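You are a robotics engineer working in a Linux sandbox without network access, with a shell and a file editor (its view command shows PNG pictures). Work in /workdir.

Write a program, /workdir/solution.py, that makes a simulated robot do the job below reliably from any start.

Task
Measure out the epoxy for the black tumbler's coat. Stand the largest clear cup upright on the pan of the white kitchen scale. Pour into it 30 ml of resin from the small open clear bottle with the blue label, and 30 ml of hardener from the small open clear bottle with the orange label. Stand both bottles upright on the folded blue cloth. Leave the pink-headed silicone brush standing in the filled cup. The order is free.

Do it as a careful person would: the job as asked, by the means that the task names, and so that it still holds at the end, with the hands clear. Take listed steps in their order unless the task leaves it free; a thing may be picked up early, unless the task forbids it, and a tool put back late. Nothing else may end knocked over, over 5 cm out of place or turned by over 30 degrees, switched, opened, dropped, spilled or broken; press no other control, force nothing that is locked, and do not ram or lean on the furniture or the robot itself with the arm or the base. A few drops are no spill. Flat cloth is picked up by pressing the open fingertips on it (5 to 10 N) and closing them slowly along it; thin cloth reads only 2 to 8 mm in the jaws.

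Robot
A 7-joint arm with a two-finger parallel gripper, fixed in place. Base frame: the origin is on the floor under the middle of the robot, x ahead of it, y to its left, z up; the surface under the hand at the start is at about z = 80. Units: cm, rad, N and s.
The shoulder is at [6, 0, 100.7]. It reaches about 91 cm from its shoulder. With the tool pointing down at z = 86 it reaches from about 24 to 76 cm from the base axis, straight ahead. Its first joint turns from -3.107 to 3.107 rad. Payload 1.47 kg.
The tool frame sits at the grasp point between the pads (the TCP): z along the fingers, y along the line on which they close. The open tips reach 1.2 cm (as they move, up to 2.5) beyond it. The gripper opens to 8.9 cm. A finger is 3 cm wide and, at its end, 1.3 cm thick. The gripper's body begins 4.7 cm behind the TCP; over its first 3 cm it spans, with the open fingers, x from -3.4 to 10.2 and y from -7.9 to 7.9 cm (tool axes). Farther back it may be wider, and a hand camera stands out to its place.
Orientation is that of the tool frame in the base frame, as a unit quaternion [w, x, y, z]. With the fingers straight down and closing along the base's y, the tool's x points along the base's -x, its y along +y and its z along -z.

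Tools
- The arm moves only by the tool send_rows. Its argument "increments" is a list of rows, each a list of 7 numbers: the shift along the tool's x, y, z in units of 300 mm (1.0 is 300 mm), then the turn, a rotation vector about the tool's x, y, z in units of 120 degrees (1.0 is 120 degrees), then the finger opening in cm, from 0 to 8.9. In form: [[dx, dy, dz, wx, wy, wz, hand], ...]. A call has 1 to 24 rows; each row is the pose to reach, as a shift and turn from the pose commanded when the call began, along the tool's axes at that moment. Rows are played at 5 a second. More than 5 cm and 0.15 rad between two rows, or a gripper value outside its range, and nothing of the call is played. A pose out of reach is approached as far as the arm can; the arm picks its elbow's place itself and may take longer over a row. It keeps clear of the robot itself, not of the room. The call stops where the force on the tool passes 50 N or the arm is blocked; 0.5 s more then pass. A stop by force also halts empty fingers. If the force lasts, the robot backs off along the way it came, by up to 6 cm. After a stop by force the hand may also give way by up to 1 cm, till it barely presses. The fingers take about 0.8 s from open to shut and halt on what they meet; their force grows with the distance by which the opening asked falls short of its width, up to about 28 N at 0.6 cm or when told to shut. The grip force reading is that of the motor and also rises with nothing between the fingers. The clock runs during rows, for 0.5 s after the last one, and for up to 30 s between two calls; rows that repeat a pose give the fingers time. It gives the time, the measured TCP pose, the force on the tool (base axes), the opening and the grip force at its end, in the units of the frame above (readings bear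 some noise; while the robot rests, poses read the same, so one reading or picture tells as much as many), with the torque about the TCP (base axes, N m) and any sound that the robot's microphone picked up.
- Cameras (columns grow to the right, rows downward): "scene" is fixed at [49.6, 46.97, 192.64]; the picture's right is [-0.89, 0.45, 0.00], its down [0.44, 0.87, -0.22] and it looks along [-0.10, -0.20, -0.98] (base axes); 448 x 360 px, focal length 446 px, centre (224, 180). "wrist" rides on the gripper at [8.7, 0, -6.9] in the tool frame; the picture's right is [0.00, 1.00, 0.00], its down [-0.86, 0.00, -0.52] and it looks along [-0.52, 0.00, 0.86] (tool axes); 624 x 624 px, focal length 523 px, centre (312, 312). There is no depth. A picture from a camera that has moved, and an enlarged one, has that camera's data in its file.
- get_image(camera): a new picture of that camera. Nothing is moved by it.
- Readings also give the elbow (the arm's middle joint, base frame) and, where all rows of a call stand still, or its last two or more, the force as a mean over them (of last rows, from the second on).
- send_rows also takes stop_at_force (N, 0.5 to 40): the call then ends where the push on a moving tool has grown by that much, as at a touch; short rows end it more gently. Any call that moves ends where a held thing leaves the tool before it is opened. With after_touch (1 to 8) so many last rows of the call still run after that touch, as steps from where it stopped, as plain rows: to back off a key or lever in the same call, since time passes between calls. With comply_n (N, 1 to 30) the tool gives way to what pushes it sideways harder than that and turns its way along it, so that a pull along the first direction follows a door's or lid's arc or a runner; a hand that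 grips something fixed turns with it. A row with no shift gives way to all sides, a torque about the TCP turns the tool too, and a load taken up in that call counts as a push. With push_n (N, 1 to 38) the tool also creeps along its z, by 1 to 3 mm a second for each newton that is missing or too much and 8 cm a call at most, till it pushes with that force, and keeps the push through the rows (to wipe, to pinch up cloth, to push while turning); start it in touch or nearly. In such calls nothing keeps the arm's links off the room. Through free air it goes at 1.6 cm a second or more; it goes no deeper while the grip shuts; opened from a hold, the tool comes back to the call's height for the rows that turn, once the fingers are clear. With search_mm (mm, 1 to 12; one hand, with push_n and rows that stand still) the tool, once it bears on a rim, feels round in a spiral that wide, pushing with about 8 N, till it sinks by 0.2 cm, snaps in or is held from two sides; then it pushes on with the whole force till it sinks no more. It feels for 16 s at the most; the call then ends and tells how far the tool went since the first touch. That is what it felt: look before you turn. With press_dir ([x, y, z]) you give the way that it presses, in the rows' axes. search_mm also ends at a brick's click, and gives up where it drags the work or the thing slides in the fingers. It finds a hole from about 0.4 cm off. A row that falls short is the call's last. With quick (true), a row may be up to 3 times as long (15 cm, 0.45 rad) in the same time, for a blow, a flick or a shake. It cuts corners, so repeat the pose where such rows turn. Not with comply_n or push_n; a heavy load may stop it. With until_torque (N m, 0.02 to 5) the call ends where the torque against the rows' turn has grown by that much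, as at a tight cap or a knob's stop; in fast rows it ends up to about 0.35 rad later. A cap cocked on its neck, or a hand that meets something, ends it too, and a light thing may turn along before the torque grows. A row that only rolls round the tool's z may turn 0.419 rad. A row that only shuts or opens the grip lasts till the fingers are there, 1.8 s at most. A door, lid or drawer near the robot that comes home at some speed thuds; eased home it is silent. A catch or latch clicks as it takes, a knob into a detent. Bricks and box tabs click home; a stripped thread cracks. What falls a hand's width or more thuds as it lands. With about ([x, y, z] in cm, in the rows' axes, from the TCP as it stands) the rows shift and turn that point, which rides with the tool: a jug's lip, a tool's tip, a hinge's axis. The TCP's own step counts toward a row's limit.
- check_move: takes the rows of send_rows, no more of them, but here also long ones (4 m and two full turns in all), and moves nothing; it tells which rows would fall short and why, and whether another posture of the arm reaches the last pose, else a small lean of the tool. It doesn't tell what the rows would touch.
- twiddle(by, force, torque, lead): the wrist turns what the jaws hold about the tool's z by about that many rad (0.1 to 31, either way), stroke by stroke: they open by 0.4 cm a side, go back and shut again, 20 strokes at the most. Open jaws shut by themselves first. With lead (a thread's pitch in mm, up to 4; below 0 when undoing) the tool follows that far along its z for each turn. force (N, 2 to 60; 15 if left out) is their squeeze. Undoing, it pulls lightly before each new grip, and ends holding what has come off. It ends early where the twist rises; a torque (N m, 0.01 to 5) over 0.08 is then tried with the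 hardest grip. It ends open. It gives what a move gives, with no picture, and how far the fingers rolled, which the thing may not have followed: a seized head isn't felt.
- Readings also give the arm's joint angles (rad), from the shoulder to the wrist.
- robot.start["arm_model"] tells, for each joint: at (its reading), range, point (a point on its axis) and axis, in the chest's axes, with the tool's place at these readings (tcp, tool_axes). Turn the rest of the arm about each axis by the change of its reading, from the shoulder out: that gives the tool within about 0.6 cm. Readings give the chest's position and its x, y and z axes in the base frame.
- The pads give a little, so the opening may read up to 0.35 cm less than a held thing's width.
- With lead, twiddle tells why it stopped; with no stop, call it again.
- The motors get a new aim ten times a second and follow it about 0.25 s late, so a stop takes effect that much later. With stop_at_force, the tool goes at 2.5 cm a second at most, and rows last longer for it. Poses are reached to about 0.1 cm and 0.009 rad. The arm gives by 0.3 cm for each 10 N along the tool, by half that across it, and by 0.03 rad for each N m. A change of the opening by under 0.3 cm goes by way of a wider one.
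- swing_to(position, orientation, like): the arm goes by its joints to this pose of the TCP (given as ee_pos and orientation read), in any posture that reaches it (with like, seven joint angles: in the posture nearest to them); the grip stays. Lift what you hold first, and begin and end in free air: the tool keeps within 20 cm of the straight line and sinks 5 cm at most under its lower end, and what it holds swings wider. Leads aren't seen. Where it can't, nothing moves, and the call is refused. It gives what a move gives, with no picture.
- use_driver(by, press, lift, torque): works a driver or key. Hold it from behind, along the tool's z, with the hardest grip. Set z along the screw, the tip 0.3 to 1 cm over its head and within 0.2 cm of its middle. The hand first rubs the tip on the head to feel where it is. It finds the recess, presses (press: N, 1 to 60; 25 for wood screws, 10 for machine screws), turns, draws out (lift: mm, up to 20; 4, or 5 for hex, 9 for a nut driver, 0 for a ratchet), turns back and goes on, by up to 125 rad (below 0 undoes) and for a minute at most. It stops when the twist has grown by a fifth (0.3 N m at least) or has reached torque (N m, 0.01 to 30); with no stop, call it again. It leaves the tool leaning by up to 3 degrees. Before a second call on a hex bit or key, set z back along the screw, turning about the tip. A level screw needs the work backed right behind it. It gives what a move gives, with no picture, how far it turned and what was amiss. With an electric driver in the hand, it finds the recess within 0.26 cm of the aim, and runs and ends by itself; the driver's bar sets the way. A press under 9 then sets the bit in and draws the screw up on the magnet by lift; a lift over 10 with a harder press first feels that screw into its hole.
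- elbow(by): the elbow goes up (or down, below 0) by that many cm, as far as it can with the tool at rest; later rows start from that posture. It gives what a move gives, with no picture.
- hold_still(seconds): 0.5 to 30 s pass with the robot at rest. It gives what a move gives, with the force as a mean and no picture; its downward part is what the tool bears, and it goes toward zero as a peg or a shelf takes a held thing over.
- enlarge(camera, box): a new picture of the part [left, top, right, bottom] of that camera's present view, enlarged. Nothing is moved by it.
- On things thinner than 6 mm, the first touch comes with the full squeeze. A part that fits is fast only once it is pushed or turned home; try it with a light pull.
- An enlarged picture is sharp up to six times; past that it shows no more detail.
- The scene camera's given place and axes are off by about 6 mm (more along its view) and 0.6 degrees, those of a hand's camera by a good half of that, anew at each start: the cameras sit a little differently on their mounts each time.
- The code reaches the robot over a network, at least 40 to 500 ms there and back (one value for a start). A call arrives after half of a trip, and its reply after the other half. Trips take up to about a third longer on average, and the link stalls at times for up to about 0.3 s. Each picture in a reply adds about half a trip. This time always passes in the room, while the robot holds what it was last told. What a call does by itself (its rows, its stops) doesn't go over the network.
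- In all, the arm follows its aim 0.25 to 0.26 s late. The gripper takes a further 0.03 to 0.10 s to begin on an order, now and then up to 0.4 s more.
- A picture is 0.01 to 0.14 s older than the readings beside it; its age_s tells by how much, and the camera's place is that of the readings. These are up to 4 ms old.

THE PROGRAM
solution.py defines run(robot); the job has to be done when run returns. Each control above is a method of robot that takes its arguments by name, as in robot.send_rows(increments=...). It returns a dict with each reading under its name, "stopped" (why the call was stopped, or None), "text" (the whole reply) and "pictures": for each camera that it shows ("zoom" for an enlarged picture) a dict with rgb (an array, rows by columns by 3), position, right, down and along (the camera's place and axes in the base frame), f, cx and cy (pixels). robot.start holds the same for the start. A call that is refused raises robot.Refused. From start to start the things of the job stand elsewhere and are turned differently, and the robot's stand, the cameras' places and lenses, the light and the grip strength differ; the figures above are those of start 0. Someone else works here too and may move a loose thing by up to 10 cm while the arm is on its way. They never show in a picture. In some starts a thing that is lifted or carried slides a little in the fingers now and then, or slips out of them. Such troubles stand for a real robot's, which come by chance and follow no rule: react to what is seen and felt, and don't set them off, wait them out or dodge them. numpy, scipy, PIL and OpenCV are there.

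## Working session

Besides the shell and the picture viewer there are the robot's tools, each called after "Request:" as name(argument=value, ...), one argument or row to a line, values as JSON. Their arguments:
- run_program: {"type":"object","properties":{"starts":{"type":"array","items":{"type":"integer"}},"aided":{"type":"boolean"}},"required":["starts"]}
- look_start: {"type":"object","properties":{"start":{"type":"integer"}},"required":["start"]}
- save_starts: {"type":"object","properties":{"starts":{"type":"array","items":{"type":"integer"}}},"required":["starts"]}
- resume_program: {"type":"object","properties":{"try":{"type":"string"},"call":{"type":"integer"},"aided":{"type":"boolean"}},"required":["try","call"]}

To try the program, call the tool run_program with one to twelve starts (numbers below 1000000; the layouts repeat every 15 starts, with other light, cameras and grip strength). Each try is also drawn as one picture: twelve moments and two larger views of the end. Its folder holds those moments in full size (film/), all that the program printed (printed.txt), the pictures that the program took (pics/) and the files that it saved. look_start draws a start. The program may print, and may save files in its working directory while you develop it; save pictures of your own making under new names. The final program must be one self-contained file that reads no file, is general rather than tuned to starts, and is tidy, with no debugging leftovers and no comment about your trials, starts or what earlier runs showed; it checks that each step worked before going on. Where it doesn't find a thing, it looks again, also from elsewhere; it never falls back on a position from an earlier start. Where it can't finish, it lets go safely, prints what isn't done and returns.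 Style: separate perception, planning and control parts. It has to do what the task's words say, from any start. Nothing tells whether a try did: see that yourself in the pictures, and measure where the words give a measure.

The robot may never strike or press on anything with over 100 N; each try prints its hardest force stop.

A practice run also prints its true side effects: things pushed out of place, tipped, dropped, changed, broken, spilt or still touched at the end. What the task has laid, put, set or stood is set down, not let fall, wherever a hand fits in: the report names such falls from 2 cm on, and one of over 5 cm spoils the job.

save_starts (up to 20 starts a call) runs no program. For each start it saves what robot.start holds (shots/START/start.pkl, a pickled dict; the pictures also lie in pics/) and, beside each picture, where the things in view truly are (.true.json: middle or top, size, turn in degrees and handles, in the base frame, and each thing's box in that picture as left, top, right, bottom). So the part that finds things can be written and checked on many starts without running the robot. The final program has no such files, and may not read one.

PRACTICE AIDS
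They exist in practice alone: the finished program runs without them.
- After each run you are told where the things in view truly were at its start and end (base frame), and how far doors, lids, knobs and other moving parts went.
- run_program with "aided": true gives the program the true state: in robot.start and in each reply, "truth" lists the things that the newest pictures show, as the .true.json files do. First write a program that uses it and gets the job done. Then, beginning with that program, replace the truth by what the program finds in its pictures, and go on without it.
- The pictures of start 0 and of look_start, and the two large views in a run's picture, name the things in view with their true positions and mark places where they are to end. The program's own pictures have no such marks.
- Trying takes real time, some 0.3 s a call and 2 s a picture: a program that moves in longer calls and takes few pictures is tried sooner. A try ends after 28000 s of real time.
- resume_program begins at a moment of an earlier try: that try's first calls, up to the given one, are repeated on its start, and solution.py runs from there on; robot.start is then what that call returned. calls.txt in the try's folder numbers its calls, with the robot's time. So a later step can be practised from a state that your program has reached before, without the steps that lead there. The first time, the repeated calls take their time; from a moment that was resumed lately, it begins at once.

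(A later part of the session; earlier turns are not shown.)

```bash
cd /workdir; cat dev/src/5_job.py
```

```text
# ======================================================================================
# The job
# ======================================================================================

# The weight of 30 ml of each part; resin is the denser one.
GRAMS = {'resin': 31.0, 'hardener': 30.0}
# The least and the most that the opening reads in each grasp.
ON_RIM, ON_CUP, ON_BOTTLE, ON_HANDLE = (0.3, 1.8), (7.1, 8.2), (4.6, 5.7), (0.45, 1.5)


class Job:
    def __init__(self, robot):
        self.arm, self.world = Arm(robot), World()
        self.doses = {name: Dose(grams) for name, grams in GRAMS.items()}
        self.view, self.viewed_from, self.seen = None, None, set()
        self.held, self.grasp, self.widths, self.bias = None, None, None, None
        self.doubted = {}
        self.prepared = False
        self.weight_without_brush = None

    # ---- looking

    def snap(self):
        self.view, self.viewed_from = View(self.arm.picture(), self.world.mount), self.arm.pose

    def look(self, *names):
        """Take a picture and find the named things in it, or all; gives the names of those seen."""
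        self.snap()
        self.seen = self.world.update(self.view, names or [name for name in THINGS if name != self.held])
        if not names:
            self.world.note_small_cups(self.view)
        return self.seen

    def go_look(self, pose):
        if np.linalg.norm(pose.p - self.arm.pose.p) > 1 or np.linalg.norm(turn_between(pose.R, self.arm.pose.R)) > 0.05:
            self.arm.swing(pose)
        if self.arm.order < WIDE_OPEN:
            self.arm.grip(WIDE_OPEN)
        return self.look()

    def search(self, names):
        """Sweep over the workplace until these things have been seen."""
        self.world.lost = set(names)
        for poses in search_poses():
            for pose in poses:
                self.go_look(pose)
            if not self.world.lost:
                break

    def glimpse(self, name):
        """Look for a thing round its last place, from above and from aside; tells if it was seen well."""
        if name not in self.world.things:
            return False
        for height, swerve in ((26, 0), (38, 0), (28, 40), (28, -40)):
            target = self.middle_of(name)
            if name in self.go_look(view_pose(target, TABLE_Z + height + (6 if name == 'cloth' else 0), deg(swerve))):
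                if apart(self.middle_of(name), target) < 5:
                    return True
        return False

    def middle_of(self, name):
        place, heading = self.world.things[name][:2]
        return place - level(heading) * {'scale': PAN_OFFSET * 0.7, 'brush': BRUSH_LENGTH / 2}.get(name, 0)

    def locate(self, name):
        """Where a thing is now."""
        if not self.glimpse(name):
            self.search([name])
            if not self.glimpse(name):
                raise Missing(f'the {name} is not to be seen')
        return self.world.things[name]

    def doubt(self, name, place):
        """Break off to look for a thing afresh, unless that was done before and showed it in this very place."""
        if apart(self.doubted.get(name, SHOULDER), place) > 1:
            self.doubted[name] = place
            raise Setback(f'the {name} is not where it was')

    def calibrate(self):
        """Find how the hand's camera sits on its mount by viewing the scale from several sides."""
        for _ in range(2):
            looks = []
            for pose in calibration_poses(self.locate('scale')):
                self.arm.swing(pose)
                if self.look('scale'):
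                    looks.append((self.view, self.world.things['scale']))
            mount = fit_mount(looks) if len(looks) >= 3 else None
            if mount is not None:
                self.world.mount = mount
                return

    def prepare(self):
        self.search(THINGS)
        self.calibrate()
        self.locate('cloth')
        self.world.align_scene(View(self.arm.robot.start['pictures']['scene']))
        self.prepared = True

    def weigh(self):
        """Read the scale in the last picture, or else from other sides."""
        for swerve in (30, -30, 60, -60, None):
            grams = read_display(self.view, self.world.things['scale'])
            if grams is not None or swerve is None:
                return grams
            self.go_look(view_pose(display_of(self.world.things['scale']), CRUISE_Z, deg(swerve)))

    # ---- taking and leaving

    def choose(self, approaches, name):
        """The best of the approaches that the arm can make from where it is."""
        self.arm.raise_elbow()
        for approach in ranked(approaches, self.world.obstacles(but=name)):
            waiting = shifted(approach.pose, approach.back)
            if self.arm.reaches([aloft(waiting), waiting, approach.pose, aloft(approach.pose)]):
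                return approach
        raise Setback(f'the arm finds no way with the {name}')

    def drift(self, name, expected):
        """Look whether a thing is still where it was; gives the small correction that the picture shows."""
        if not self.look(name):
            self.doubt(name, expected.place)
        now = self.world.things[name]
        if apart(now.place, expected.place) > 1.5 or abs(np.sin(now.heading - expected.heading)) > 0.1:
            raise Setback(f'the {name} has been moved')
        return now.place - expected.place

    def reach_for(self, name, approaches):
        """Bring the open fingers to just before a thing, checking on the way that it stays put."""
        sighting = self.locate(name)
        approach = self.choose(approaches(sighting), name)
        self.grasp, self.arm.order = approach, approach.opening
        waiting = shifted(approach.pose, approach.back)
        self.arm.travel(waiting)
        correction = self.drift(name, sighting)
        for pose, step in ((waiting, 3.5), (shifted(approach.pose, 0.6 * approach.back), 1.5)):
            self.arm.settle(shifted(pose, correction), step)
            correction = self.drift(name, sighting)
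        return approach._replace(pose=shifted(approach.pose, correction))

    def take(self, name, approach, widths):
        """Shut the fingers on a thing."""
        self.held, self.grasp, self.widths = name, approach._replace(pose=self.arm.pose), widths
        self.arm.grip(0)
        self.check_grip()

    def has_grip(self):
        return self.widths[0] < self.arm.opening < self.widths[1]

    def check_grip(self):
        if not self.has_grip():
            raise Setback(f'the {self.held} is not in the fingers')

    def lift(self, aside=np.zeros(3)):
        self.arm.move(shifted(self.arm.pose, 2 * UP), step=1.0)
        self.check_grip()
        clear = shifted(self.arm.pose, aside + 7 * UP)
        self.arm.move(clear, self.arm.above(clear), step=2.5)
        self.arm.unwind()
        self.check_grip()

    def set_down(self, approach, force=3.0):
        """Lower the held thing from above until it bears, let go and back away."""
        self.arm.settle(shifted(approach.pose, 2.5 * UP), step=2.5)
        self.check_grip()
        if not self.arm.lower_to_touch(approach.pose.p[2], force):
            raise Setback(f'nothing bears the {self.held}')
        self.let_go(approach)

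    def let_go(self, approach):
        self.arm.grip(approach.opening)
        self.held = None
        self.arm.move(shifted(self.arm.pose, approach.back), step=2.0)
        self.arm.rise()

    def make_safe(self):
        """Put what is still held back where it was taken, and lift the hand clear."""
        if self.held:
            self.arm.wait(0.5)
            if self.has_grip():
                self.arm.rise()
                as_taken = turn(UP * (hand_heading(self.arm.pose) - hand_heading(self.grasp.pose))) @ self.grasp.pose.R
                self.arm.move(Pose(self.arm.pose.p, as_taken))
                self.arm.travel(self.grasp.pose)
                self.arm.move(shifted(self.grasp.pose, 4 * UP))
                self.arm.lower_to_touch(self.grasp.pose.p[2])
            self.let_go(self.grasp)
        elif self.grasp and np.linalg.norm(self.arm.pose.p - self.grasp.pose.p) < 0.9 * np.linalg.norm(self.grasp.back):
            self.arm.move(shifted(self.grasp.pose, self.grasp.back), step=2.0)
        self.arm.rise()

    # ---- the cup

    def cup_is_on_pan(self):
        pan = self.locate('scale').place
        cup = self.world.things.get('cup')
        if cup and apart(cup.place, pan) < 3.5 and 'cup' not in self.seen:
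            cup = self.locate('cup')
        return cup is not None and apart(cup.place, pan) < 3.5 and not cup.tilt

    def check_scale(self):
        """Look at the scale past the held cup."""
        scale = self.world.things['scale']
        for pitch in (82, 92):
            self.arm.move(view_pose(display_of(scale), CRUISE_Z + 3, 0.0, deg(pitch)))
            self.check_grip()
            if self.look('scale') or display_text(self.view, scale)[1] > 0.6:
                return
        self.doubt('scale', scale.place)

    def move_cup(self):
        approach = self.reach_for('cup', cup_grasps)
        cup = self.world.things['cup']
        self.arm.settle(approach.pose, step=1.5)
        self.world.cup_may_lie = True
        self.take('cup', approach, ON_CUP if approach.opening == WIDE_OPEN else ON_RIM)
        self.lift()
        self.check_scale()
        pan = self.world.things['scale'].place
        landing = self.choose(cup_landings(cup, approach, pan), 'cup')
        self.arm.travel(landing.pose)
        self.world.things['cup'] = Sighting(pan, 0.0, 0.0)
        self.set_down(landing)

    # ---- the bottles

    def bottle_is_on_cloth(self, name):
        return self.world.lies_on('cloth', self.locate(name).place, margin=BOTTLE_RADIUS - 1)

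    def bottle_hold(self, hold):
        """How the bottle sits in the hand, after any slide that the last picture shows."""
        seen = held_bottle(self.view, LABELS[self.held], self.viewed_from)
        if seen is None or np.linalg.norm(seen.point - hold.point) < 0.2:
            return hold
        self.doses[self.held].distrust(1.5 + max(0.0, np.degrees(seen.pitch - hold.pitch)))
        return seen

    def take_bottle(self, name):
        approach = self.reach_for(name, partial(bottle_grasps, scale=self.world.things['scale']))
        self.arm.settle(approach.pose, step=1.5)
        self.take(name, approach, ON_BOTTLE)
        self.snap()
        hand = self.arm.pose
        seen = held_bottle(self.view, LABELS[name], hand)
        ring = seen.point if seen else (self.world.things[name].place + RING_HEIGHT * UP - hand.p) @ hand.R * [1, 0, 1]
        self.lift()
        return Hold(ring, hand_pitch(hand))

    def choose_spout(self, hold):
        self.arm.raise_elbow()
        for heading in pour_headings(self.world.things['scale'], swerve_of(self.arm.pose))[:12]:
            spout = Spout(hold, self.world.things['cup'].place, heading)
            if self.arm.reaches([aloft(spout.pose(0)), *map(spout.pose, (0, 30, 65, 105))]):
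                return spout
        raise Setback('the arm cannot pour there')

    def sees_cup_from(self, spout):
        """Look at the cup past the held bottle, if need be with the bottle tilted out of the way."""
        for tilt in (0, 20):
            self.arm.move(spout.pose(tilt))
            self.check_grip()
            if self.look('cup'):
                return self.world.things['cup'].place[2] == PAN_Z
        return False

    def come_to_cup(self, hold):
        """Bring the bottle beside the cup, and check both once more."""
        for _ in range(4):
            spout = self.choose_spout(hold)
            self.arm.travel(spout.pose(0))
            if not self.sees_cup_from(spout):
                raise Setback('the cup is not on the scale')
            if not held_bottle(self.view, LABELS[self.held], self.viewed_from):
                self.doubt(self.held, spout.cup)
            hold, cup = self.bottle_hold(hold), self.world.things['cup'].place
            if apart(cup, spout.cup) < 1.5:
                return Spout(hold, cup, spout.heading)
        raise Setback('the cup keeps moving')

    def read_tilted(self, spout, before):
        """Read the scale while the bottle rests just short of pouring, or else from farther back."""
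        rest = spout.tilt_of(self.arm.pose)
        for tilt in (rest, rest - 5, 58, 48, 38, 25):
            if tilt < rest:
                self.arm.follow(spout.path(self.arm.pose, tilt))
            self.snap()
            shown = read_display(self.view, self.world.things['scale'])
            if shown is not None and before - 3 <= shown <= before + 60:
                return shown
        raise Setback('the scale cannot be read')

    def read_settled(self, spout, before):
        """Read the scale until it shows the same twice running."""
        readings = [self.read_tilted(spout, before)]
        while len(readings) < 2 or readings[-1] != readings[-2] and len(readings) < 5:
            self.arm.wait(1.5)
            readings.append(self.read_tilted(spout, before))
        return readings[-1]

    def pour(self, dose, hold):
        """Pour in short tilts, reading the scale after each, until the dose is in the cup."""
        spout = self.come_to_cup(hold)
        try:
            for tilt in (22, 44, 66):
                self.arm.follow(spout.path(self.arm.pose, tilt))
                self.arm.raise_elbow()
            self.snap()
            for _ in range(20):
                spout = spout._replace(hold=self.bottle_hold(spout.hold))
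                tilt = dose.next_tilt()
                if dose.done or tilt > 115:
                    break
                if abs(tilt - spout.REST - spout.tilt_of(self.arm.pose)) > 3.5:
                    self.arm.follow(spout.path(self.arm.pose, tilt - spout.REST))
                if not self.arm.reaches(spout.pulse(tilt)):
                    raise Setback('the arm cannot tilt the bottle far enough')
                self.arm.follow(spout.pulse(tilt))
                self.check_grip()
                dose.learn(tilt, self.read_settled(spout, dose.tare + dose.poured))
        finally:
            self.arm.follow(spout.path(self.arm.pose, 0))
        return spout.hold

    def stand_on_cloth(self, hold, cloth):
        name, side = self.held, swerve_of(self.arm.pose)
        taken = [other.place for key, other in self.world.things.items()
                 if key in LABELS and key != name and self.world.lies_on('cloth', other.place, -2)]
        self.snap()
        hold = self.bottle_hold(hold)
        self.arm.rise()
        landing = self.choose(bottle_landings(hold, cloth, side, taken), name)
        self.arm.travel(landing.pose)
        if shows_cloth_moved(View(self.arm.picture('scene'), self.world.scene_mount), cloth):
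            self.doubt('cloth', cloth.place)
        self.world.things[name] = Sighting(landing.pose.p + landing.pose.R @ bottle_point(hold, 0), 0.0, 0.0)
        self.set_down(landing)

    def use_bottle(self, name):
        """Pour what is still missing from a bottle and stand it on the cloth."""
        dose, cloth = self.doses[name], self.locate('cloth')
        if not dose.done:
            if not self.cup_is_on_pan():
                self.move_cup()
                if not self.cup_is_on_pan():
                    raise Setback('the cup is not on the scale')
            shown = self.weigh()
            if shown is None:
                raise Setback('the scale cannot be read')
            dose.begin(shown)
        hold = self.take_bottle(name)
        if not dose.done:
            hold = self.pour(dose, hold)
        self.stand_on_cloth(hold, cloth)

    # ---- the brush

    def brush_is_in_cup(self):
        if self.weight_without_brush is None:
            return False
        cup = self.locate('cup')
        if shows_pink(self.view, cup.place + 2 * UP, LARGE_CUP.floor):
            return True
        self.locate('scale')
        return (self.weigh() or 0) > self.weight_without_brush + 3

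    def brush_hold(self, hold, pinch):
        """The brush's tip and slant in the hand, after any slip that the last picture shows."""
        head = held_head(self.view, self.arm.pose)
        if head is None:
            raise Setback('the brush has turned in the fingers')
        if self.bias is None:
            self.bias = head - (hold.point - HEAD_LENGTH * hand_turn(0, hold.pitch)[0])
        head = head - self.bias
        along = (head - pinch) / np.linalg.norm(head - pinch)
        return Hold(head + HEAD_LENGTH * along, float(np.arctan2(along[0], along[2])))

    def move_brush(self):
        self.locate('scale')
        self.weight_without_brush = self.weigh() or np.inf
        approach = self.reach_for('brush', lambda brush: [brush_grasp(brush)])
        brush = self.world.things['brush']
        self.arm.settle(shifted(approach.pose, 1.2 * UP), step=1.5)
        self.arm.lower_to_touch(approach.pose.p[2])
        self.take('brush', approach, ON_HANDLE)
        hand = self.arm.pose
        hold = Hold((brush.place + BRUSH_AXIS * UP - hand.p) @ hand.R * [1, 0, 1], BRUSH_PITCH)
        pinch = hold.point - BRUSH_GRIP * hand_turn(0, BRUSH_PITCH)[0]
        self.bias = None
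        self.snap()
        self.brush_hold(hold, pinch)
        self.lift(brush_departure(brush, self.world.obstacles(but='brush')))
        cup = self.world.things['cup']
        self.arm.move(view_pose(cup.place - 3 * level(bearing(cup.place)), CRUISE_Z))
        self.arm.raise_elbow()
        cup = cup.place + self.drift('cup', cup)
        hold = self.brush_hold(hold, pinch)
        heading = next((heading for heading in bearing(cup) + deg([-70, 70, -90, 90, -50, 50, -110, 110])
                        if self.arm.reaches(brush_route(hold, cup, heading))), None)
        if heading is None:
            raise Setback('the arm finds no way with the brush')
        self.arm.settle(brush_route(hold, cup, heading)[0])
        self.snap()
        *way, landing = brush_route(self.brush_hold(hold, pinch), cup, heading)
        self.arm.move(*way, step=1.5)
        self.arm.lower_to_touch(landing.p[2] + 0.5, 2.0)
        self.let_go(Approach(landing, -4 * landing.R[:, 2], 2.8, 0.0))

    # ---- the whole

    def steps(self):
        """What is to be done, how to tell that it is, and how to do it."""
        yield 'find the things', lambda: self.prepared, self.prepare
        yield 'stand the cup on the scale', self.cup_is_on_pan, self.move_cup
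        for name, dose in self.doses.items():
            yield (f'pour the {name} and stand its bottle on the cloth',
                   lambda name=name, dose=dose: dose.done and self.bottle_is_on_cloth(name),
                   partial(self.use_bottle, name))
        yield 'stand the brush in the cup', self.brush_is_in_cup, self.move_brush

    def achieve(self, is_done, do=None, tries=8):
        """Repeat a step until it is seen to be done; tells if it is."""
        while tries >= 0:
            try:
                self.make_safe()
                if is_done():
                    return True
                if tries:
                    do()
            except (Setback, self.arm.robot.Refused, ValueError, LookupError, cv2.error) as setback:
                print(f'Setback: {setback}')
                if isinstance(setback, Missing):
                    tries = min(tries, 2)
            tries -= 1
        return False

    def work(self):
        """Do the job and look it over; gives what is not done. Without the first two steps, no other makes sense."""
        steps = list(self.steps())
        for number, (_, is_done, do) in enumerate(steps):
            if not self.achieve(is_done, do) and number < 2:
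                return [aim for aim, _, _ in steps[number:]]
        return ([aim for aim, is_done, _ in steps if not self.achieve(is_done, tries=0)]
                + [f'pour no more than 30 ml of {name}' for name, dose in self.doses.items() if dose.overdone])


def run(robot):
    job = Job(robot)
    undone = job.work()
    print('Poured: ' + ', '.join(f'{dose.poured} g of {name}' for name, dose in job.doses.items()))
    print('Not done: ' + '; '.join(undone) if undone else 'Done.')
```

```bash
cd /workdir; cat dev/src/0_head.py dev/src/3_planning.py
```

```text
"""Measure 30 ml each of resin and hardener into the large cup on the kitchen scale.

The file has four parts: perception (pictures to places and readings), planning (places to
poses and paths), control (poses to robot calls) and the job, which ties them together.
Lengths are in cm and angles in rad; places are in the base frame unless a name says otherwise.
"""
from collections import namedtuple
from functools import lru_cache, partial
from itertools import product

import cv2
import numpy as np
from scipy.optimize import least_squares
from scipy.spatial.transform import Rotation

LABELS = {'resin': 'blue', 'hardener': 'orange'}
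THINGS = ('scale', 'cloth', 'cup', 'resin', 'hardener', 'brush')

# Sizes of the things. Heights are counted from the surface that a thing stands on.
TABLE_Z = 80.0
PAN_Z = TABLE_Z + 1.8
BUTTON_Z = PAN_Z + 0.1
CLOTH_Z = TABLE_Z + 2.0
CupShape = namedtuple('CupShape', 'height rim floor')
LARGE_CUP = CupShape(9.0, 4.13, 3.25)
SMALL_CUP = CupShape(6.6, 3.02, 2.35)
CUP_FLOOR = 0.4
BOTTLE_HEIGHT, BOTTLE_RADIUS, SHOULDER_HEIGHT, LIP_RADIUS = 13.8, 2.6, 11.2, 1.17
RING_HEIGHT, RING_INNER, RING_OUTER = 12.2, 1.12, 1.45
RING_EDGES = (0.14, 0.06, 0.30)  # over RING_HEIGHT: the outer edge, and the two ends of the hole
BRUSH_LENGTH, BRUSH_AXIS, HEAD_LENGTH, HEAD_WIDTH = 15.5, 0.5, 3.6, 1.9
CLOTH_SIDE = 15.5
SCALE_SIZE, SCALE_OFFSET = (17.0, 22.0), 1.8
DISPLAY_SIZE, BUTTON_RADIUS, BUTTON_OFFSET, PAN_OFFSET = (6.0, 2.4), 0.9, 5.5, 10.5

UP = np.array([0.0, 0.0, 1.0])
deg = np.radians

Pose = namedtuple('Pose', 'p R')


def level(angle):
    """The horizontal unit vector with this heading."""
    return np.array([np.cos(angle), np.sin(angle), 0.0])


def heading_of(vector):
    return float(np.arctan2(vector[1], vector[0]))


def at_height(place, z):
    return np.array([place[0], place[1], z], float)


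def apart(a, b):
    """The horizontal distance between two places."""
    return float(np.hypot(a[0] - b[0], a[1] - b[1]))


def turn(vector):
    return Rotation.from_rotvec(vector).as_matrix()


def turn_between(a, b):
    """The rotation vector, in the axes of a, that takes the orientation a to b."""
    return Rotation.from_matrix(a.T @ b).as_rotvec()


# ======================================================================================
# Planning
# ======================================================================================

SHOULDER = np.array([6.0, 0.0, 0.0])
CRUISE_Z = TABLE_Z + 25.0
CAMERA_DOWN = deg(59)
WIDE_OPEN = 8.9
BOTTLE_PITCH, BOTTLE_GRIP = deg(30), 7.5
BRUSH_PITCH, BRUSH_GRIP, BRUSH_LEAN = deg(72), 12.2, deg(28)
PAD_CORNER = np.array([-1.5, 0.0, 2.45])

# A way to take or leave a thing: the hand's pose there, the vector from it to where the hand
# waits, the opening of the fingers round the thing, and how awkward it is for the arm.
Approach = namedtuple('Approach', 'pose back opening cost')


def bearing(place):
    return heading_of(place - SHOULDER)


def hand_turn(heading, pitch):
    """The fingers point along the heading and this far below the horizon, with the camera above."""
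    z = level(heading) * np.cos(pitch) - UP * np.sin(pitch)
    x = level(heading) * np.sin(pitch) + UP * np.cos(pitch)
    return np.column_stack([x, np.cross(z, x), z])


def hand_heading(pose):
    return heading_of(np.cross(UP, pose.R[:, 1]))


def hand_pitch(pose):
    return float(np.arctan2(-pose.R[2, 2], pose.R[2, 0]))


def swerve_of(pose):
    """How far the hand's heading is turned from the arm's."""
    return (hand_heading(pose) - bearing(pose.p) + np.pi) % (2 * np.pi) - np.pi


def shifted(pose, vector):
    return Pose(pose.p + vector, pose.R)


def aloft(pose):
    return Pose(at_height(pose.p, max(pose.p[2], CRUISE_Z)), pose.R)


def line(start, end, step=3.5, swivel=0.12):
    """Poses along the straight line, no farther from each other than the step and the swivel."""
    vector = turn_between(start.R, end.R)
    count = int(np.ceil(max(np.linalg.norm(end.p - start.p) / step, np.linalg.norm(vector) / swivel, 1)))
    return [Pose(start.p + (end.p - start.p) * share, start.R @ turn(vector * share))
            for share in np.arange(1, count + 1) / count]


def view_pose(target, z, swerve=0.0, pitch=CAMERA_DOWN):
    """A pose within easy reach from which the camera looks down on the target."""
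    heading = bearing(target) + swerve
    place = target - 6.0 * level(heading)
    reach = np.clip(apart(place, SHOULDER), 41, 70)
    return Pose(at_height(SHOULDER + reach * level(bearing(place)), z), hand_turn(heading, pitch))


def search_poses():
    """Views of the workplace: first one sweep over it, then its sides, its near and its far part."""
    rounds = [((85, 57, 29, 1), 52, 54), ((-27, 110), 52, 54), ((95, 71, 43, 15, -13), 42, 59),
              ((-10, 15, 40, 65, 90), 64, 48)]
    return [[Pose(at_height(SHOULDER + reach * level(deg(angle)), TABLE_Z + 38), hand_turn(deg(angle), deg(pitch)))
             for angle in angles] for angles, reach, pitch in rounds]


def calibration_poses(scale):
    """Views of the scale's button from differently turned hands, near and far, in several parts of the picture."""
    poses = []
    for swerve, height, ahead, aside in ((-70, 24, 5, 0), (-35, 42, 12, 12), (0, 24, 6, 3), (35, 42, 12, -12),
                                         (70, 24, 0, 0)):
        heading = bearing(scale.place) + deg(swerve)
        target = button_of(scale) - ahead * level(heading) + aside * level(heading + np.pi / 2)
        poses.append(view_pose(target, TABLE_Z + height, deg(swerve)))
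    return poses


def box_points(xs, ys, zs):
    return np.array(list(product(*(np.linspace(a, b, int(np.ceil((b - a) / 2.2)) + 1) for a, b in (xs, ys, zs)))))


@lru_cache(maxsize=None)
def hand_points(opening):
    """Points in the tool frame that fill the fingers, the gripper's body and the wrist."""
    gap = opening / 2
    fingers = [box_points((-1.5, 1.5), ys, (-4.7, 2.4)) for ys in ((gap, gap + 1.4), (-gap - 1.4, -gap))]
    return np.vstack(fingers + [box_points((-3.4, 10.2), (-7.9, 7.9), (-7.7, -4.7)),
                                box_points((-7, 5), (-6, 6), (-19, -11)),
                                box_points((-9, -3), (-10, 10), (-28, -23))])


def room(points, obstacles):
    """The least distance from the points to the obstacles; below zero where they overlap."""
    least = np.inf
    for place, radius, top in obstacles:
        side, above = np.hypot(*(points[:, :2] - place[:2]).T) - radius, points[:, 2] - top
        least = min(least, np.where((side > 0) & (above > 0), np.hypot(side, above), np.maximum(side, above)).min())
    return least


def ranked(approaches, obstacles):
    """The approaches with the best first: room round the hand counts most, then ease."""
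    def cost(approach):
        points = hand_points(approach.opening) @ approach.pose.R.T + approach.pose.p
        gap = room(np.vstack([points + approach.back * share for share in (0, 0.33, 0.67, 1)]), obstacles)
        return approach.cost + max(0.0, 3.0 - gap) ** 2
    return sorted(approaches, key=cost)


def rim_pinches(cup):
    """Pinches of the upright cup's wall at the rim, with the pads leaning as the wall does."""
    for swerve, pitch, side in product(range(-80, 81, 20), (65, 50, 80), (1, -1)):
        heading = bearing(cup.place) + deg(swerve)
        place = cup.place + side * 3.9 * level(heading - np.pi / 2) - 0.5 * level(heading) + 8.6 * UP
        pose = Pose(place, turn(level(heading) * side * deg(5)) @ hand_turn(heading, deg(pitch)))
        yield Approach(pose, 7 * UP, 4.0, abs(swerve) / 50 + abs(pitch - 65) / 20)


def body_grasps(cup):
    """Grasps round the cup's body that come from the side and a little from above, once the cup is upright."""
    foot, R = cup_frame(cup)
    for roll, (pitch, height) in product((0, 10, -10, 20, -20), ((25, 6.2), (18, 5.8))):
        heading = (cup.heading if cup.tilt else bearing(cup.place)) + deg(roll)
        pose = Pose(foot + R @ (height * UP - 0.6 * level(heading)), R @ hand_turn(heading, deg(pitch)))
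        yield Approach(pose, -7 * pose.R[:, 2], WIDE_OPEN, 8 + abs(roll) / 15 + abs(pitch - 25) / 10)


def cup_grasps(cup):
    """A lying cup is taken by its body; so is one that stands too far off for a pinch."""
    return [*([] if cup.tilt else rim_pinches(cup)), *body_grasps(cup)]


def cup_landings(cup, grasp, pan):
    """Ways to stand the cup, which was taken with this grasp, upright on the pan."""
    foot, R = cup_frame(cup)
    hand = Pose(R.T @ (grasp.pose.p - foot), R.T @ grasp.pose.R)
    for swerve in range(-80, 81, 10):
        yaw = turn(UP * (bearing(pan) + deg(swerve) - hand_heading(hand)))
        pose = Pose(pan + yaw @ hand.p, yaw @ hand.R)
        if grasp.opening == WIDE_OPEN:
            yield Approach(pose, -7 * pose.R[:, 2], grasp.opening, abs(abs(swerve) - 40) / 30)
        else:
            yield Approach(pose, 7 * UP, grasp.opening, abs(deg(swerve) - swerve_of(grasp.pose)) + abs(swerve) / 100)


def side_cost(swerve, side):
    """A nearly level hand is best turned well aside, where the wrist is not stretched, and stays on its side."""
    return abs(abs(swerve) - 50) / 30 + (2.5 if swerve * side < 0 else 0)


def bottle_grasps(bottle, scale):
    """Grasps round the bottle's body, if possible from the side away from the scale."""
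    side = np.sign(bearing(scale.place) - bearing(bottle.place))
    for swerve in (*range(-90, -29, 10), *range(30, 91, 10)):
        R = hand_turn(bearing(bottle.place) + deg(swerve), BOTTLE_PITCH)
        yield Approach(Pose(bottle.place + BOTTLE_GRIP * UP, R), -9 * R[:, 2], 7.6, side_cost(swerve, side))


def bottle_point(hold, height, forward=0.0):
    """The point of a held bottle at this height over its foot and this far before its axis, in the tool frame."""
    return hold.point + np.array([forward, 0, height - RING_HEIGHT]) @ hand_turn(0, hold.pitch)


def bottle_landings(hold, cloth, side, taken):
    """Ways to stand the held bottle on the cloth; the first bottle leaves the nearer places free."""
    spots = [(k, 4.9 if k % 2 else 3.8, 0.0) for k in range(8)] + [(k, 6.5, 4.0) for k in range(1, 8, 2)]
    for (k, distance, edgy), swerve in product(spots, (*range(-80, -29, 10), *range(30, 81, 10))):
        offset = distance * level(cloth.heading + k * np.pi / 4)
        spot = cloth.place + offset
        if all(apart(spot, other) > 2 * BOTTLE_RADIUS + 1.2 for other in taken):
            R = hand_turn(bearing(spot) + deg(swerve), hold.pitch)
            far = offset @ level(bearing(spot) + deg(70)) * (-1 if taken else 1)
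            yield Approach(Pose(spot - R @ bottle_point(hold, 0), R), -9 * R[:, 2], 7.6,
                           side_cost(swerve, side) + edgy - far / 4)


def pour_headings(scale, side):
    """Headings for pouring, best first. Near the scale's own, the hand's camera sees the display through the cup."""
    def cost(heading):
        swerve = np.degrees(heading - bearing(scale.place))
        return (abs(np.degrees(abs(heading - scale.heading)) - 25) / 10 + max(0, 27 - abs(swerve)) / 4
                + (3 if swerve * side < 0 else 0))
    return sorted(bearing(scale.place) + deg([*range(-60, -19, 4), *range(20, 61, 4)]), key=cost)


class Spout(namedtuple('Spout', 'hold cup heading')):
    """Poses of the hand that tilt a held bottle forward over the cup. Tilts are in degrees."""

    REST = 9

    def pose(self, tilt, closer=0.0):
        """The lip comes in over the cup as the bottle tilts."""
        before = np.interp(tilt, (0, 30, 50, 65, 75), (9.0, 6.0, 3.5, 2.0, 1.5)) - closer
        above = np.interp(tilt, (0, 30, 50, 65, 78, 90), (16.0, 11.5, 7.5, 5.0, 3.4, 2.6)) - closer / 2
        lip = self.cup - before * level(self.heading) + (LARGE_CUP.height + above) * UP
        R = hand_turn(self.heading, self.hold.pitch + deg(tilt))
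        return Pose(lip - R @ bottle_point(self.hold, BOTTLE_HEIGHT, LIP_RADIUS), R)

    def tilt_of(self, hand):
        return np.degrees(hand_pitch(hand) - self.hold.pitch)

    def path(self, hand, tilt):
        start = self.tilt_of(hand)
        return [self.pose(each) for each in np.linspace(start, tilt, int(abs(tilt - start) / 5) + 2)[1:]]

    def pulse(self, tilt):
        """One short pour, which ends at rest where the camera sees the display through the cup's wall."""
        rest = tilt - self.REST
        return ([self.pose(tilt - less) for less in (6, 4, 2, *[0] * 11, 4)]
                + [self.pose(rest, closer) for closer in (0, 0.5, *[1.0] * 7)])


def brush_grasp(brush):
    """A pinch of the handle with the pads' lowest corner on the surface; the hand comes from over the head."""
    R, ahead = hand_turn(brush.heading, BRUSH_PITCH), level(brush.heading)
    return Approach(Pose(brush.place - BRUSH_GRIP * ahead - R @ PAD_CORNER, R), 6 * UP + 3.5 * ahead, 3.4, 0.0)


def brush_departure(brush, obstacles):
    """The sideways part of the brush's lift: head first, where that leads farther over the table and is free."""
    ahead = level(brush.heading)
    way = brush.place + np.outer(np.arange(-BRUSH_LENGTH, 7.1, 1.5), ahead)
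    before, after = (apart(brush.place + (shift - BRUSH_GRIP) * ahead, SHOULDER) for shift in (0, 7))
    return 7 * ahead if before < after < 66 and room(way, obstacles) > 2 else np.zeros(3)


def brush_route(hold, cup, heading):
    """The held brush's tip goes in over the rim and down to the cup's floor, while the brush rises to its lean."""
    poses = []
    for height, lean in ((LARGE_CUP.height + 2.5, BRUSH_LEAN + deg(22)), (5.5, BRUSH_LEAN + deg(8)),
                         (CUP_FLOOR + 1.8, BRUSH_LEAN), (CUP_FLOOR + 0.3, BRUSH_LEAN)):
        R = hand_turn(heading, hold.pitch + np.pi / 2 - lean)
        poses.append(Pose(cup + 1.9 * level(heading) + height * UP - R @ hold.point, R))
    return poses


class Dose:
    """Chooses the tilt, in degrees, of each short pour, and learns from the scale at which tilt the flow begins."""

    FLOW, DEGREES_PER_GRAM, EARLIEST_ONSET = 0.75, 0.15, 84.0

    def __init__(self, grams):
        self.target, self.tare, self.poured = grams, None, 0
        self.onset, self.flowing = self.EARLIEST_ONSET, False
        self.unseen = 0.0  # grams that may be in the cup although the scale does not show them yet

    def begin(self, shown):
        """Start from this reading with a bottle that is taken anew, and so with care."""
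        self.tare = shown if self.tare is None else self.tare
        self.poured, self.unseen = shown - self.tare, 0.0
        self.onset, self.flowing = min(self.onset, self.EARLIEST_ONSET), False

    @property
    def missing(self):
        return self.target - self.poured

    @property
    def done(self):
        return self.missing < 0.7

    @property
    def overdone(self):
        return self.missing < -0.12 * self.target

    @property
    def portion(self):
        """The grams that the next pour is to give."""
        rest = self.missing - self.unseen
        return max(rest, 1.0) if rest <= 3.5 else min(12 if self.flowing else 7, 0.65 * rest)

    def excess(self, grams):
        """How far past the onset a pour must go to give these grams: the level sinks, and the lip acts as a weir."""
        return self.DEGREES_PER_GRAM * (self.poured + self.unseen + grams / 2) + (grams / self.FLOW) ** (2 / 3)

    def next_tilt(self):
        return self.onset + self.excess(self.portion)

    def learn(self, tilt, shown):
        """Take in the reading after a pour. The first low one may lag behind, and the one after it may count two
        pours, so neither tells of the onset."""
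        grams = shown - self.tare - self.poured
        short = grams < 0.4 * self.portion
        if short == (self.unseen > 0):
            error = tilt - self.excess(max(grams, 0.3)) - self.onset
            self.onset += min(error * (0.7 if self.flowing else 1), 1.5 if self.missing > 12 else 0.9)
        self.unseen = min(self.unseen + self.portion, self.missing) - grams if short else 0.0
        self.flowing = self.flowing or grams > 2
        self.poured += grams

    def distrust(self, degrees):
        """The bottle's tilt may be this much more than it is taken to be."""
        self.onset -= degrees
        self.flowing = False
```

```bash
cd /workdir; cat dev/src/4_control.py
```

```text
# ======================================================================================
# Control
# ======================================================================================

MAX_ROWS = 24


class Setback(Exception):
    """A step did not go as it should."""


class Missing(Setback):
    """A search of the whole workplace did not show a thing."""


class Arm:
    """Moves the hand through poses in the base frame."""

    def __init__(self, robot):
        self.robot, self.reply, self.order = robot, robot.start, WIDE_OPEN

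    @property
    def pose(self):
        w, x, y, z = self.reply['orientation']
        return Pose(np.array(self.reply['ee_pos'], float), Rotation.from_quat([x, y, z, w]).as_matrix())

    @property
    def opening(self):
        return self.reply['opening']

    def rows(self, poses):
        now = self.pose
        return [[*map(float, (pose.p - now.p) @ now.R / 30), *map(float, turn_between(now.R, pose.R) / deg(120)),
                 float(self.order)] for pose in poses]

    def reaches(self, poses):
        return not self.robot.check_move(increments=self.rows(poses)).get('would fall short')

    def follow(self, waypoints, step=4.5):
        """Go through the waypoints along straight lines, by five steps a second."""
        poses = [pose for start, end in zip([self.pose, *waypoints], waypoints) for pose in line(start, end, step)]
        for first in range(0, len(poses), MAX_ROWS):
            part = poses[first:first + MAX_ROWS]
            self.reply = self.robot.send_rows(increments=self.rows(part))
            if self.reply['stopped']:
                raise Setback(self.reply['stopped'])
            if np.linalg.norm(self.pose.p - part[-1].p) > 1.5:
                raise Setback('the arm fell short of its aim')

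    def move(self, *waypoints, step=3.5):
        self.follow(waypoints, step)

    def settle(self, pose, step=3.5):
        """Move to a pose, and make up for what the arm misses it by."""
        self.move(pose, step=step)
        if np.linalg.norm(self.pose.p - pose.p) > 0.15:
            self.move(pose)

    def above(self, pose):
        """A pose clear of all things: straight over this one or, where that is out of reach, nearer to the arm."""
        for inward in (0, 3, 6, 9):
            high = shifted(aloft(pose), -inward * level(bearing(pose.p)))
            if apart(high.p, SHOULDER) < 60 or self.reaches([high]):
                break
        return high

    def rise(self):
        """Go up clear of all things; a hand that is pitched past the vertical comes back on the way."""
        pose = self.pose
        if pose.p[2] < CRUISE_Z - 1.5:
            past = hand_pitch(pose) > deg(90)
            self.move(self.above(Pose(pose.p, hand_turn(hand_heading(pose), deg(75))) if past else pose))

    def unwind(self):
        """Turn the hand about the vertical, away from the end of the wrist's travel."""
        roll = self.reply['joint angles'][6]
        if abs(roll) > 2.3:
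            self.move(Pose(self.pose.p, turn(UP * np.sign(roll) * np.pi / 2) @ self.pose.R))

    def raise_elbow(self):
        """Undo the elbow's drift to the side."""
        if abs(self.reply['joint angles'][2]) > 0.45:
            try:
                self.reply = self.robot.elbow(by=30)
            except self.robot.Refused:
                pass

    def travel(self, pose):
        """Go high over the table to above a pose, with the elbow up."""
        self.rise()
        self.raise_elbow()
        self.move(aloft(pose))
        self.raise_elbow()

    def swing(self, pose):
        """Take the empty hand to a pose high over the table, with the elbow up and the wrist unwound."""
        self.rise()
        x, y, z, w = map(float, Rotation.from_matrix(pose.R).as_quat())
        try:
            self.reply = self.robot.swing_to(position=[*map(float, pose.p)], orientation=[w, x, y, z],
                                             like=[bearing(pose.p), 0, 0, 1.5, 0, 1.2, 0])
        except self.robot.Refused:
            self.unwind()
            self.move(pose)
        if self.reply['stopped']:
            raise Setback(self.reply['stopped'])
        self.raise_elbow()

    def grip(self, opening):
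        self.order = opening
        self.reply = self.robot.send_rows(increments=[[0, 0, 0, 0, 0, 0, float(opening)]] * 2)

    def lower_to_touch(self, z, force=3.0):
        """Go down until something bears, slowly near the height z, where that should be. Tells if it did."""
        now = self.pose
        heights = [*np.arange(now.p[2], z + 0.8, -0.45)[1:], *np.arange(min(now.p[2], z + 0.8), z - 0.9, -0.15)[1:]]
        for first in range(0, len(heights), MAX_ROWS):
            poses = [Pose(at_height(now.p, height), now.R) for height in heights[first:first + MAX_ROWS]]
            self.reply = self.robot.send_rows(increments=self.rows(poses), stop_at_force=force)
            if self.reply['stopped']:
                return True
        return False

    def wait(self, seconds):
        self.reply = self.robot.hold_still(seconds=seconds)

    def picture(self, camera='wrist'):
        return self.robot.get_image(camera=camera)['pictures'][camera]
```

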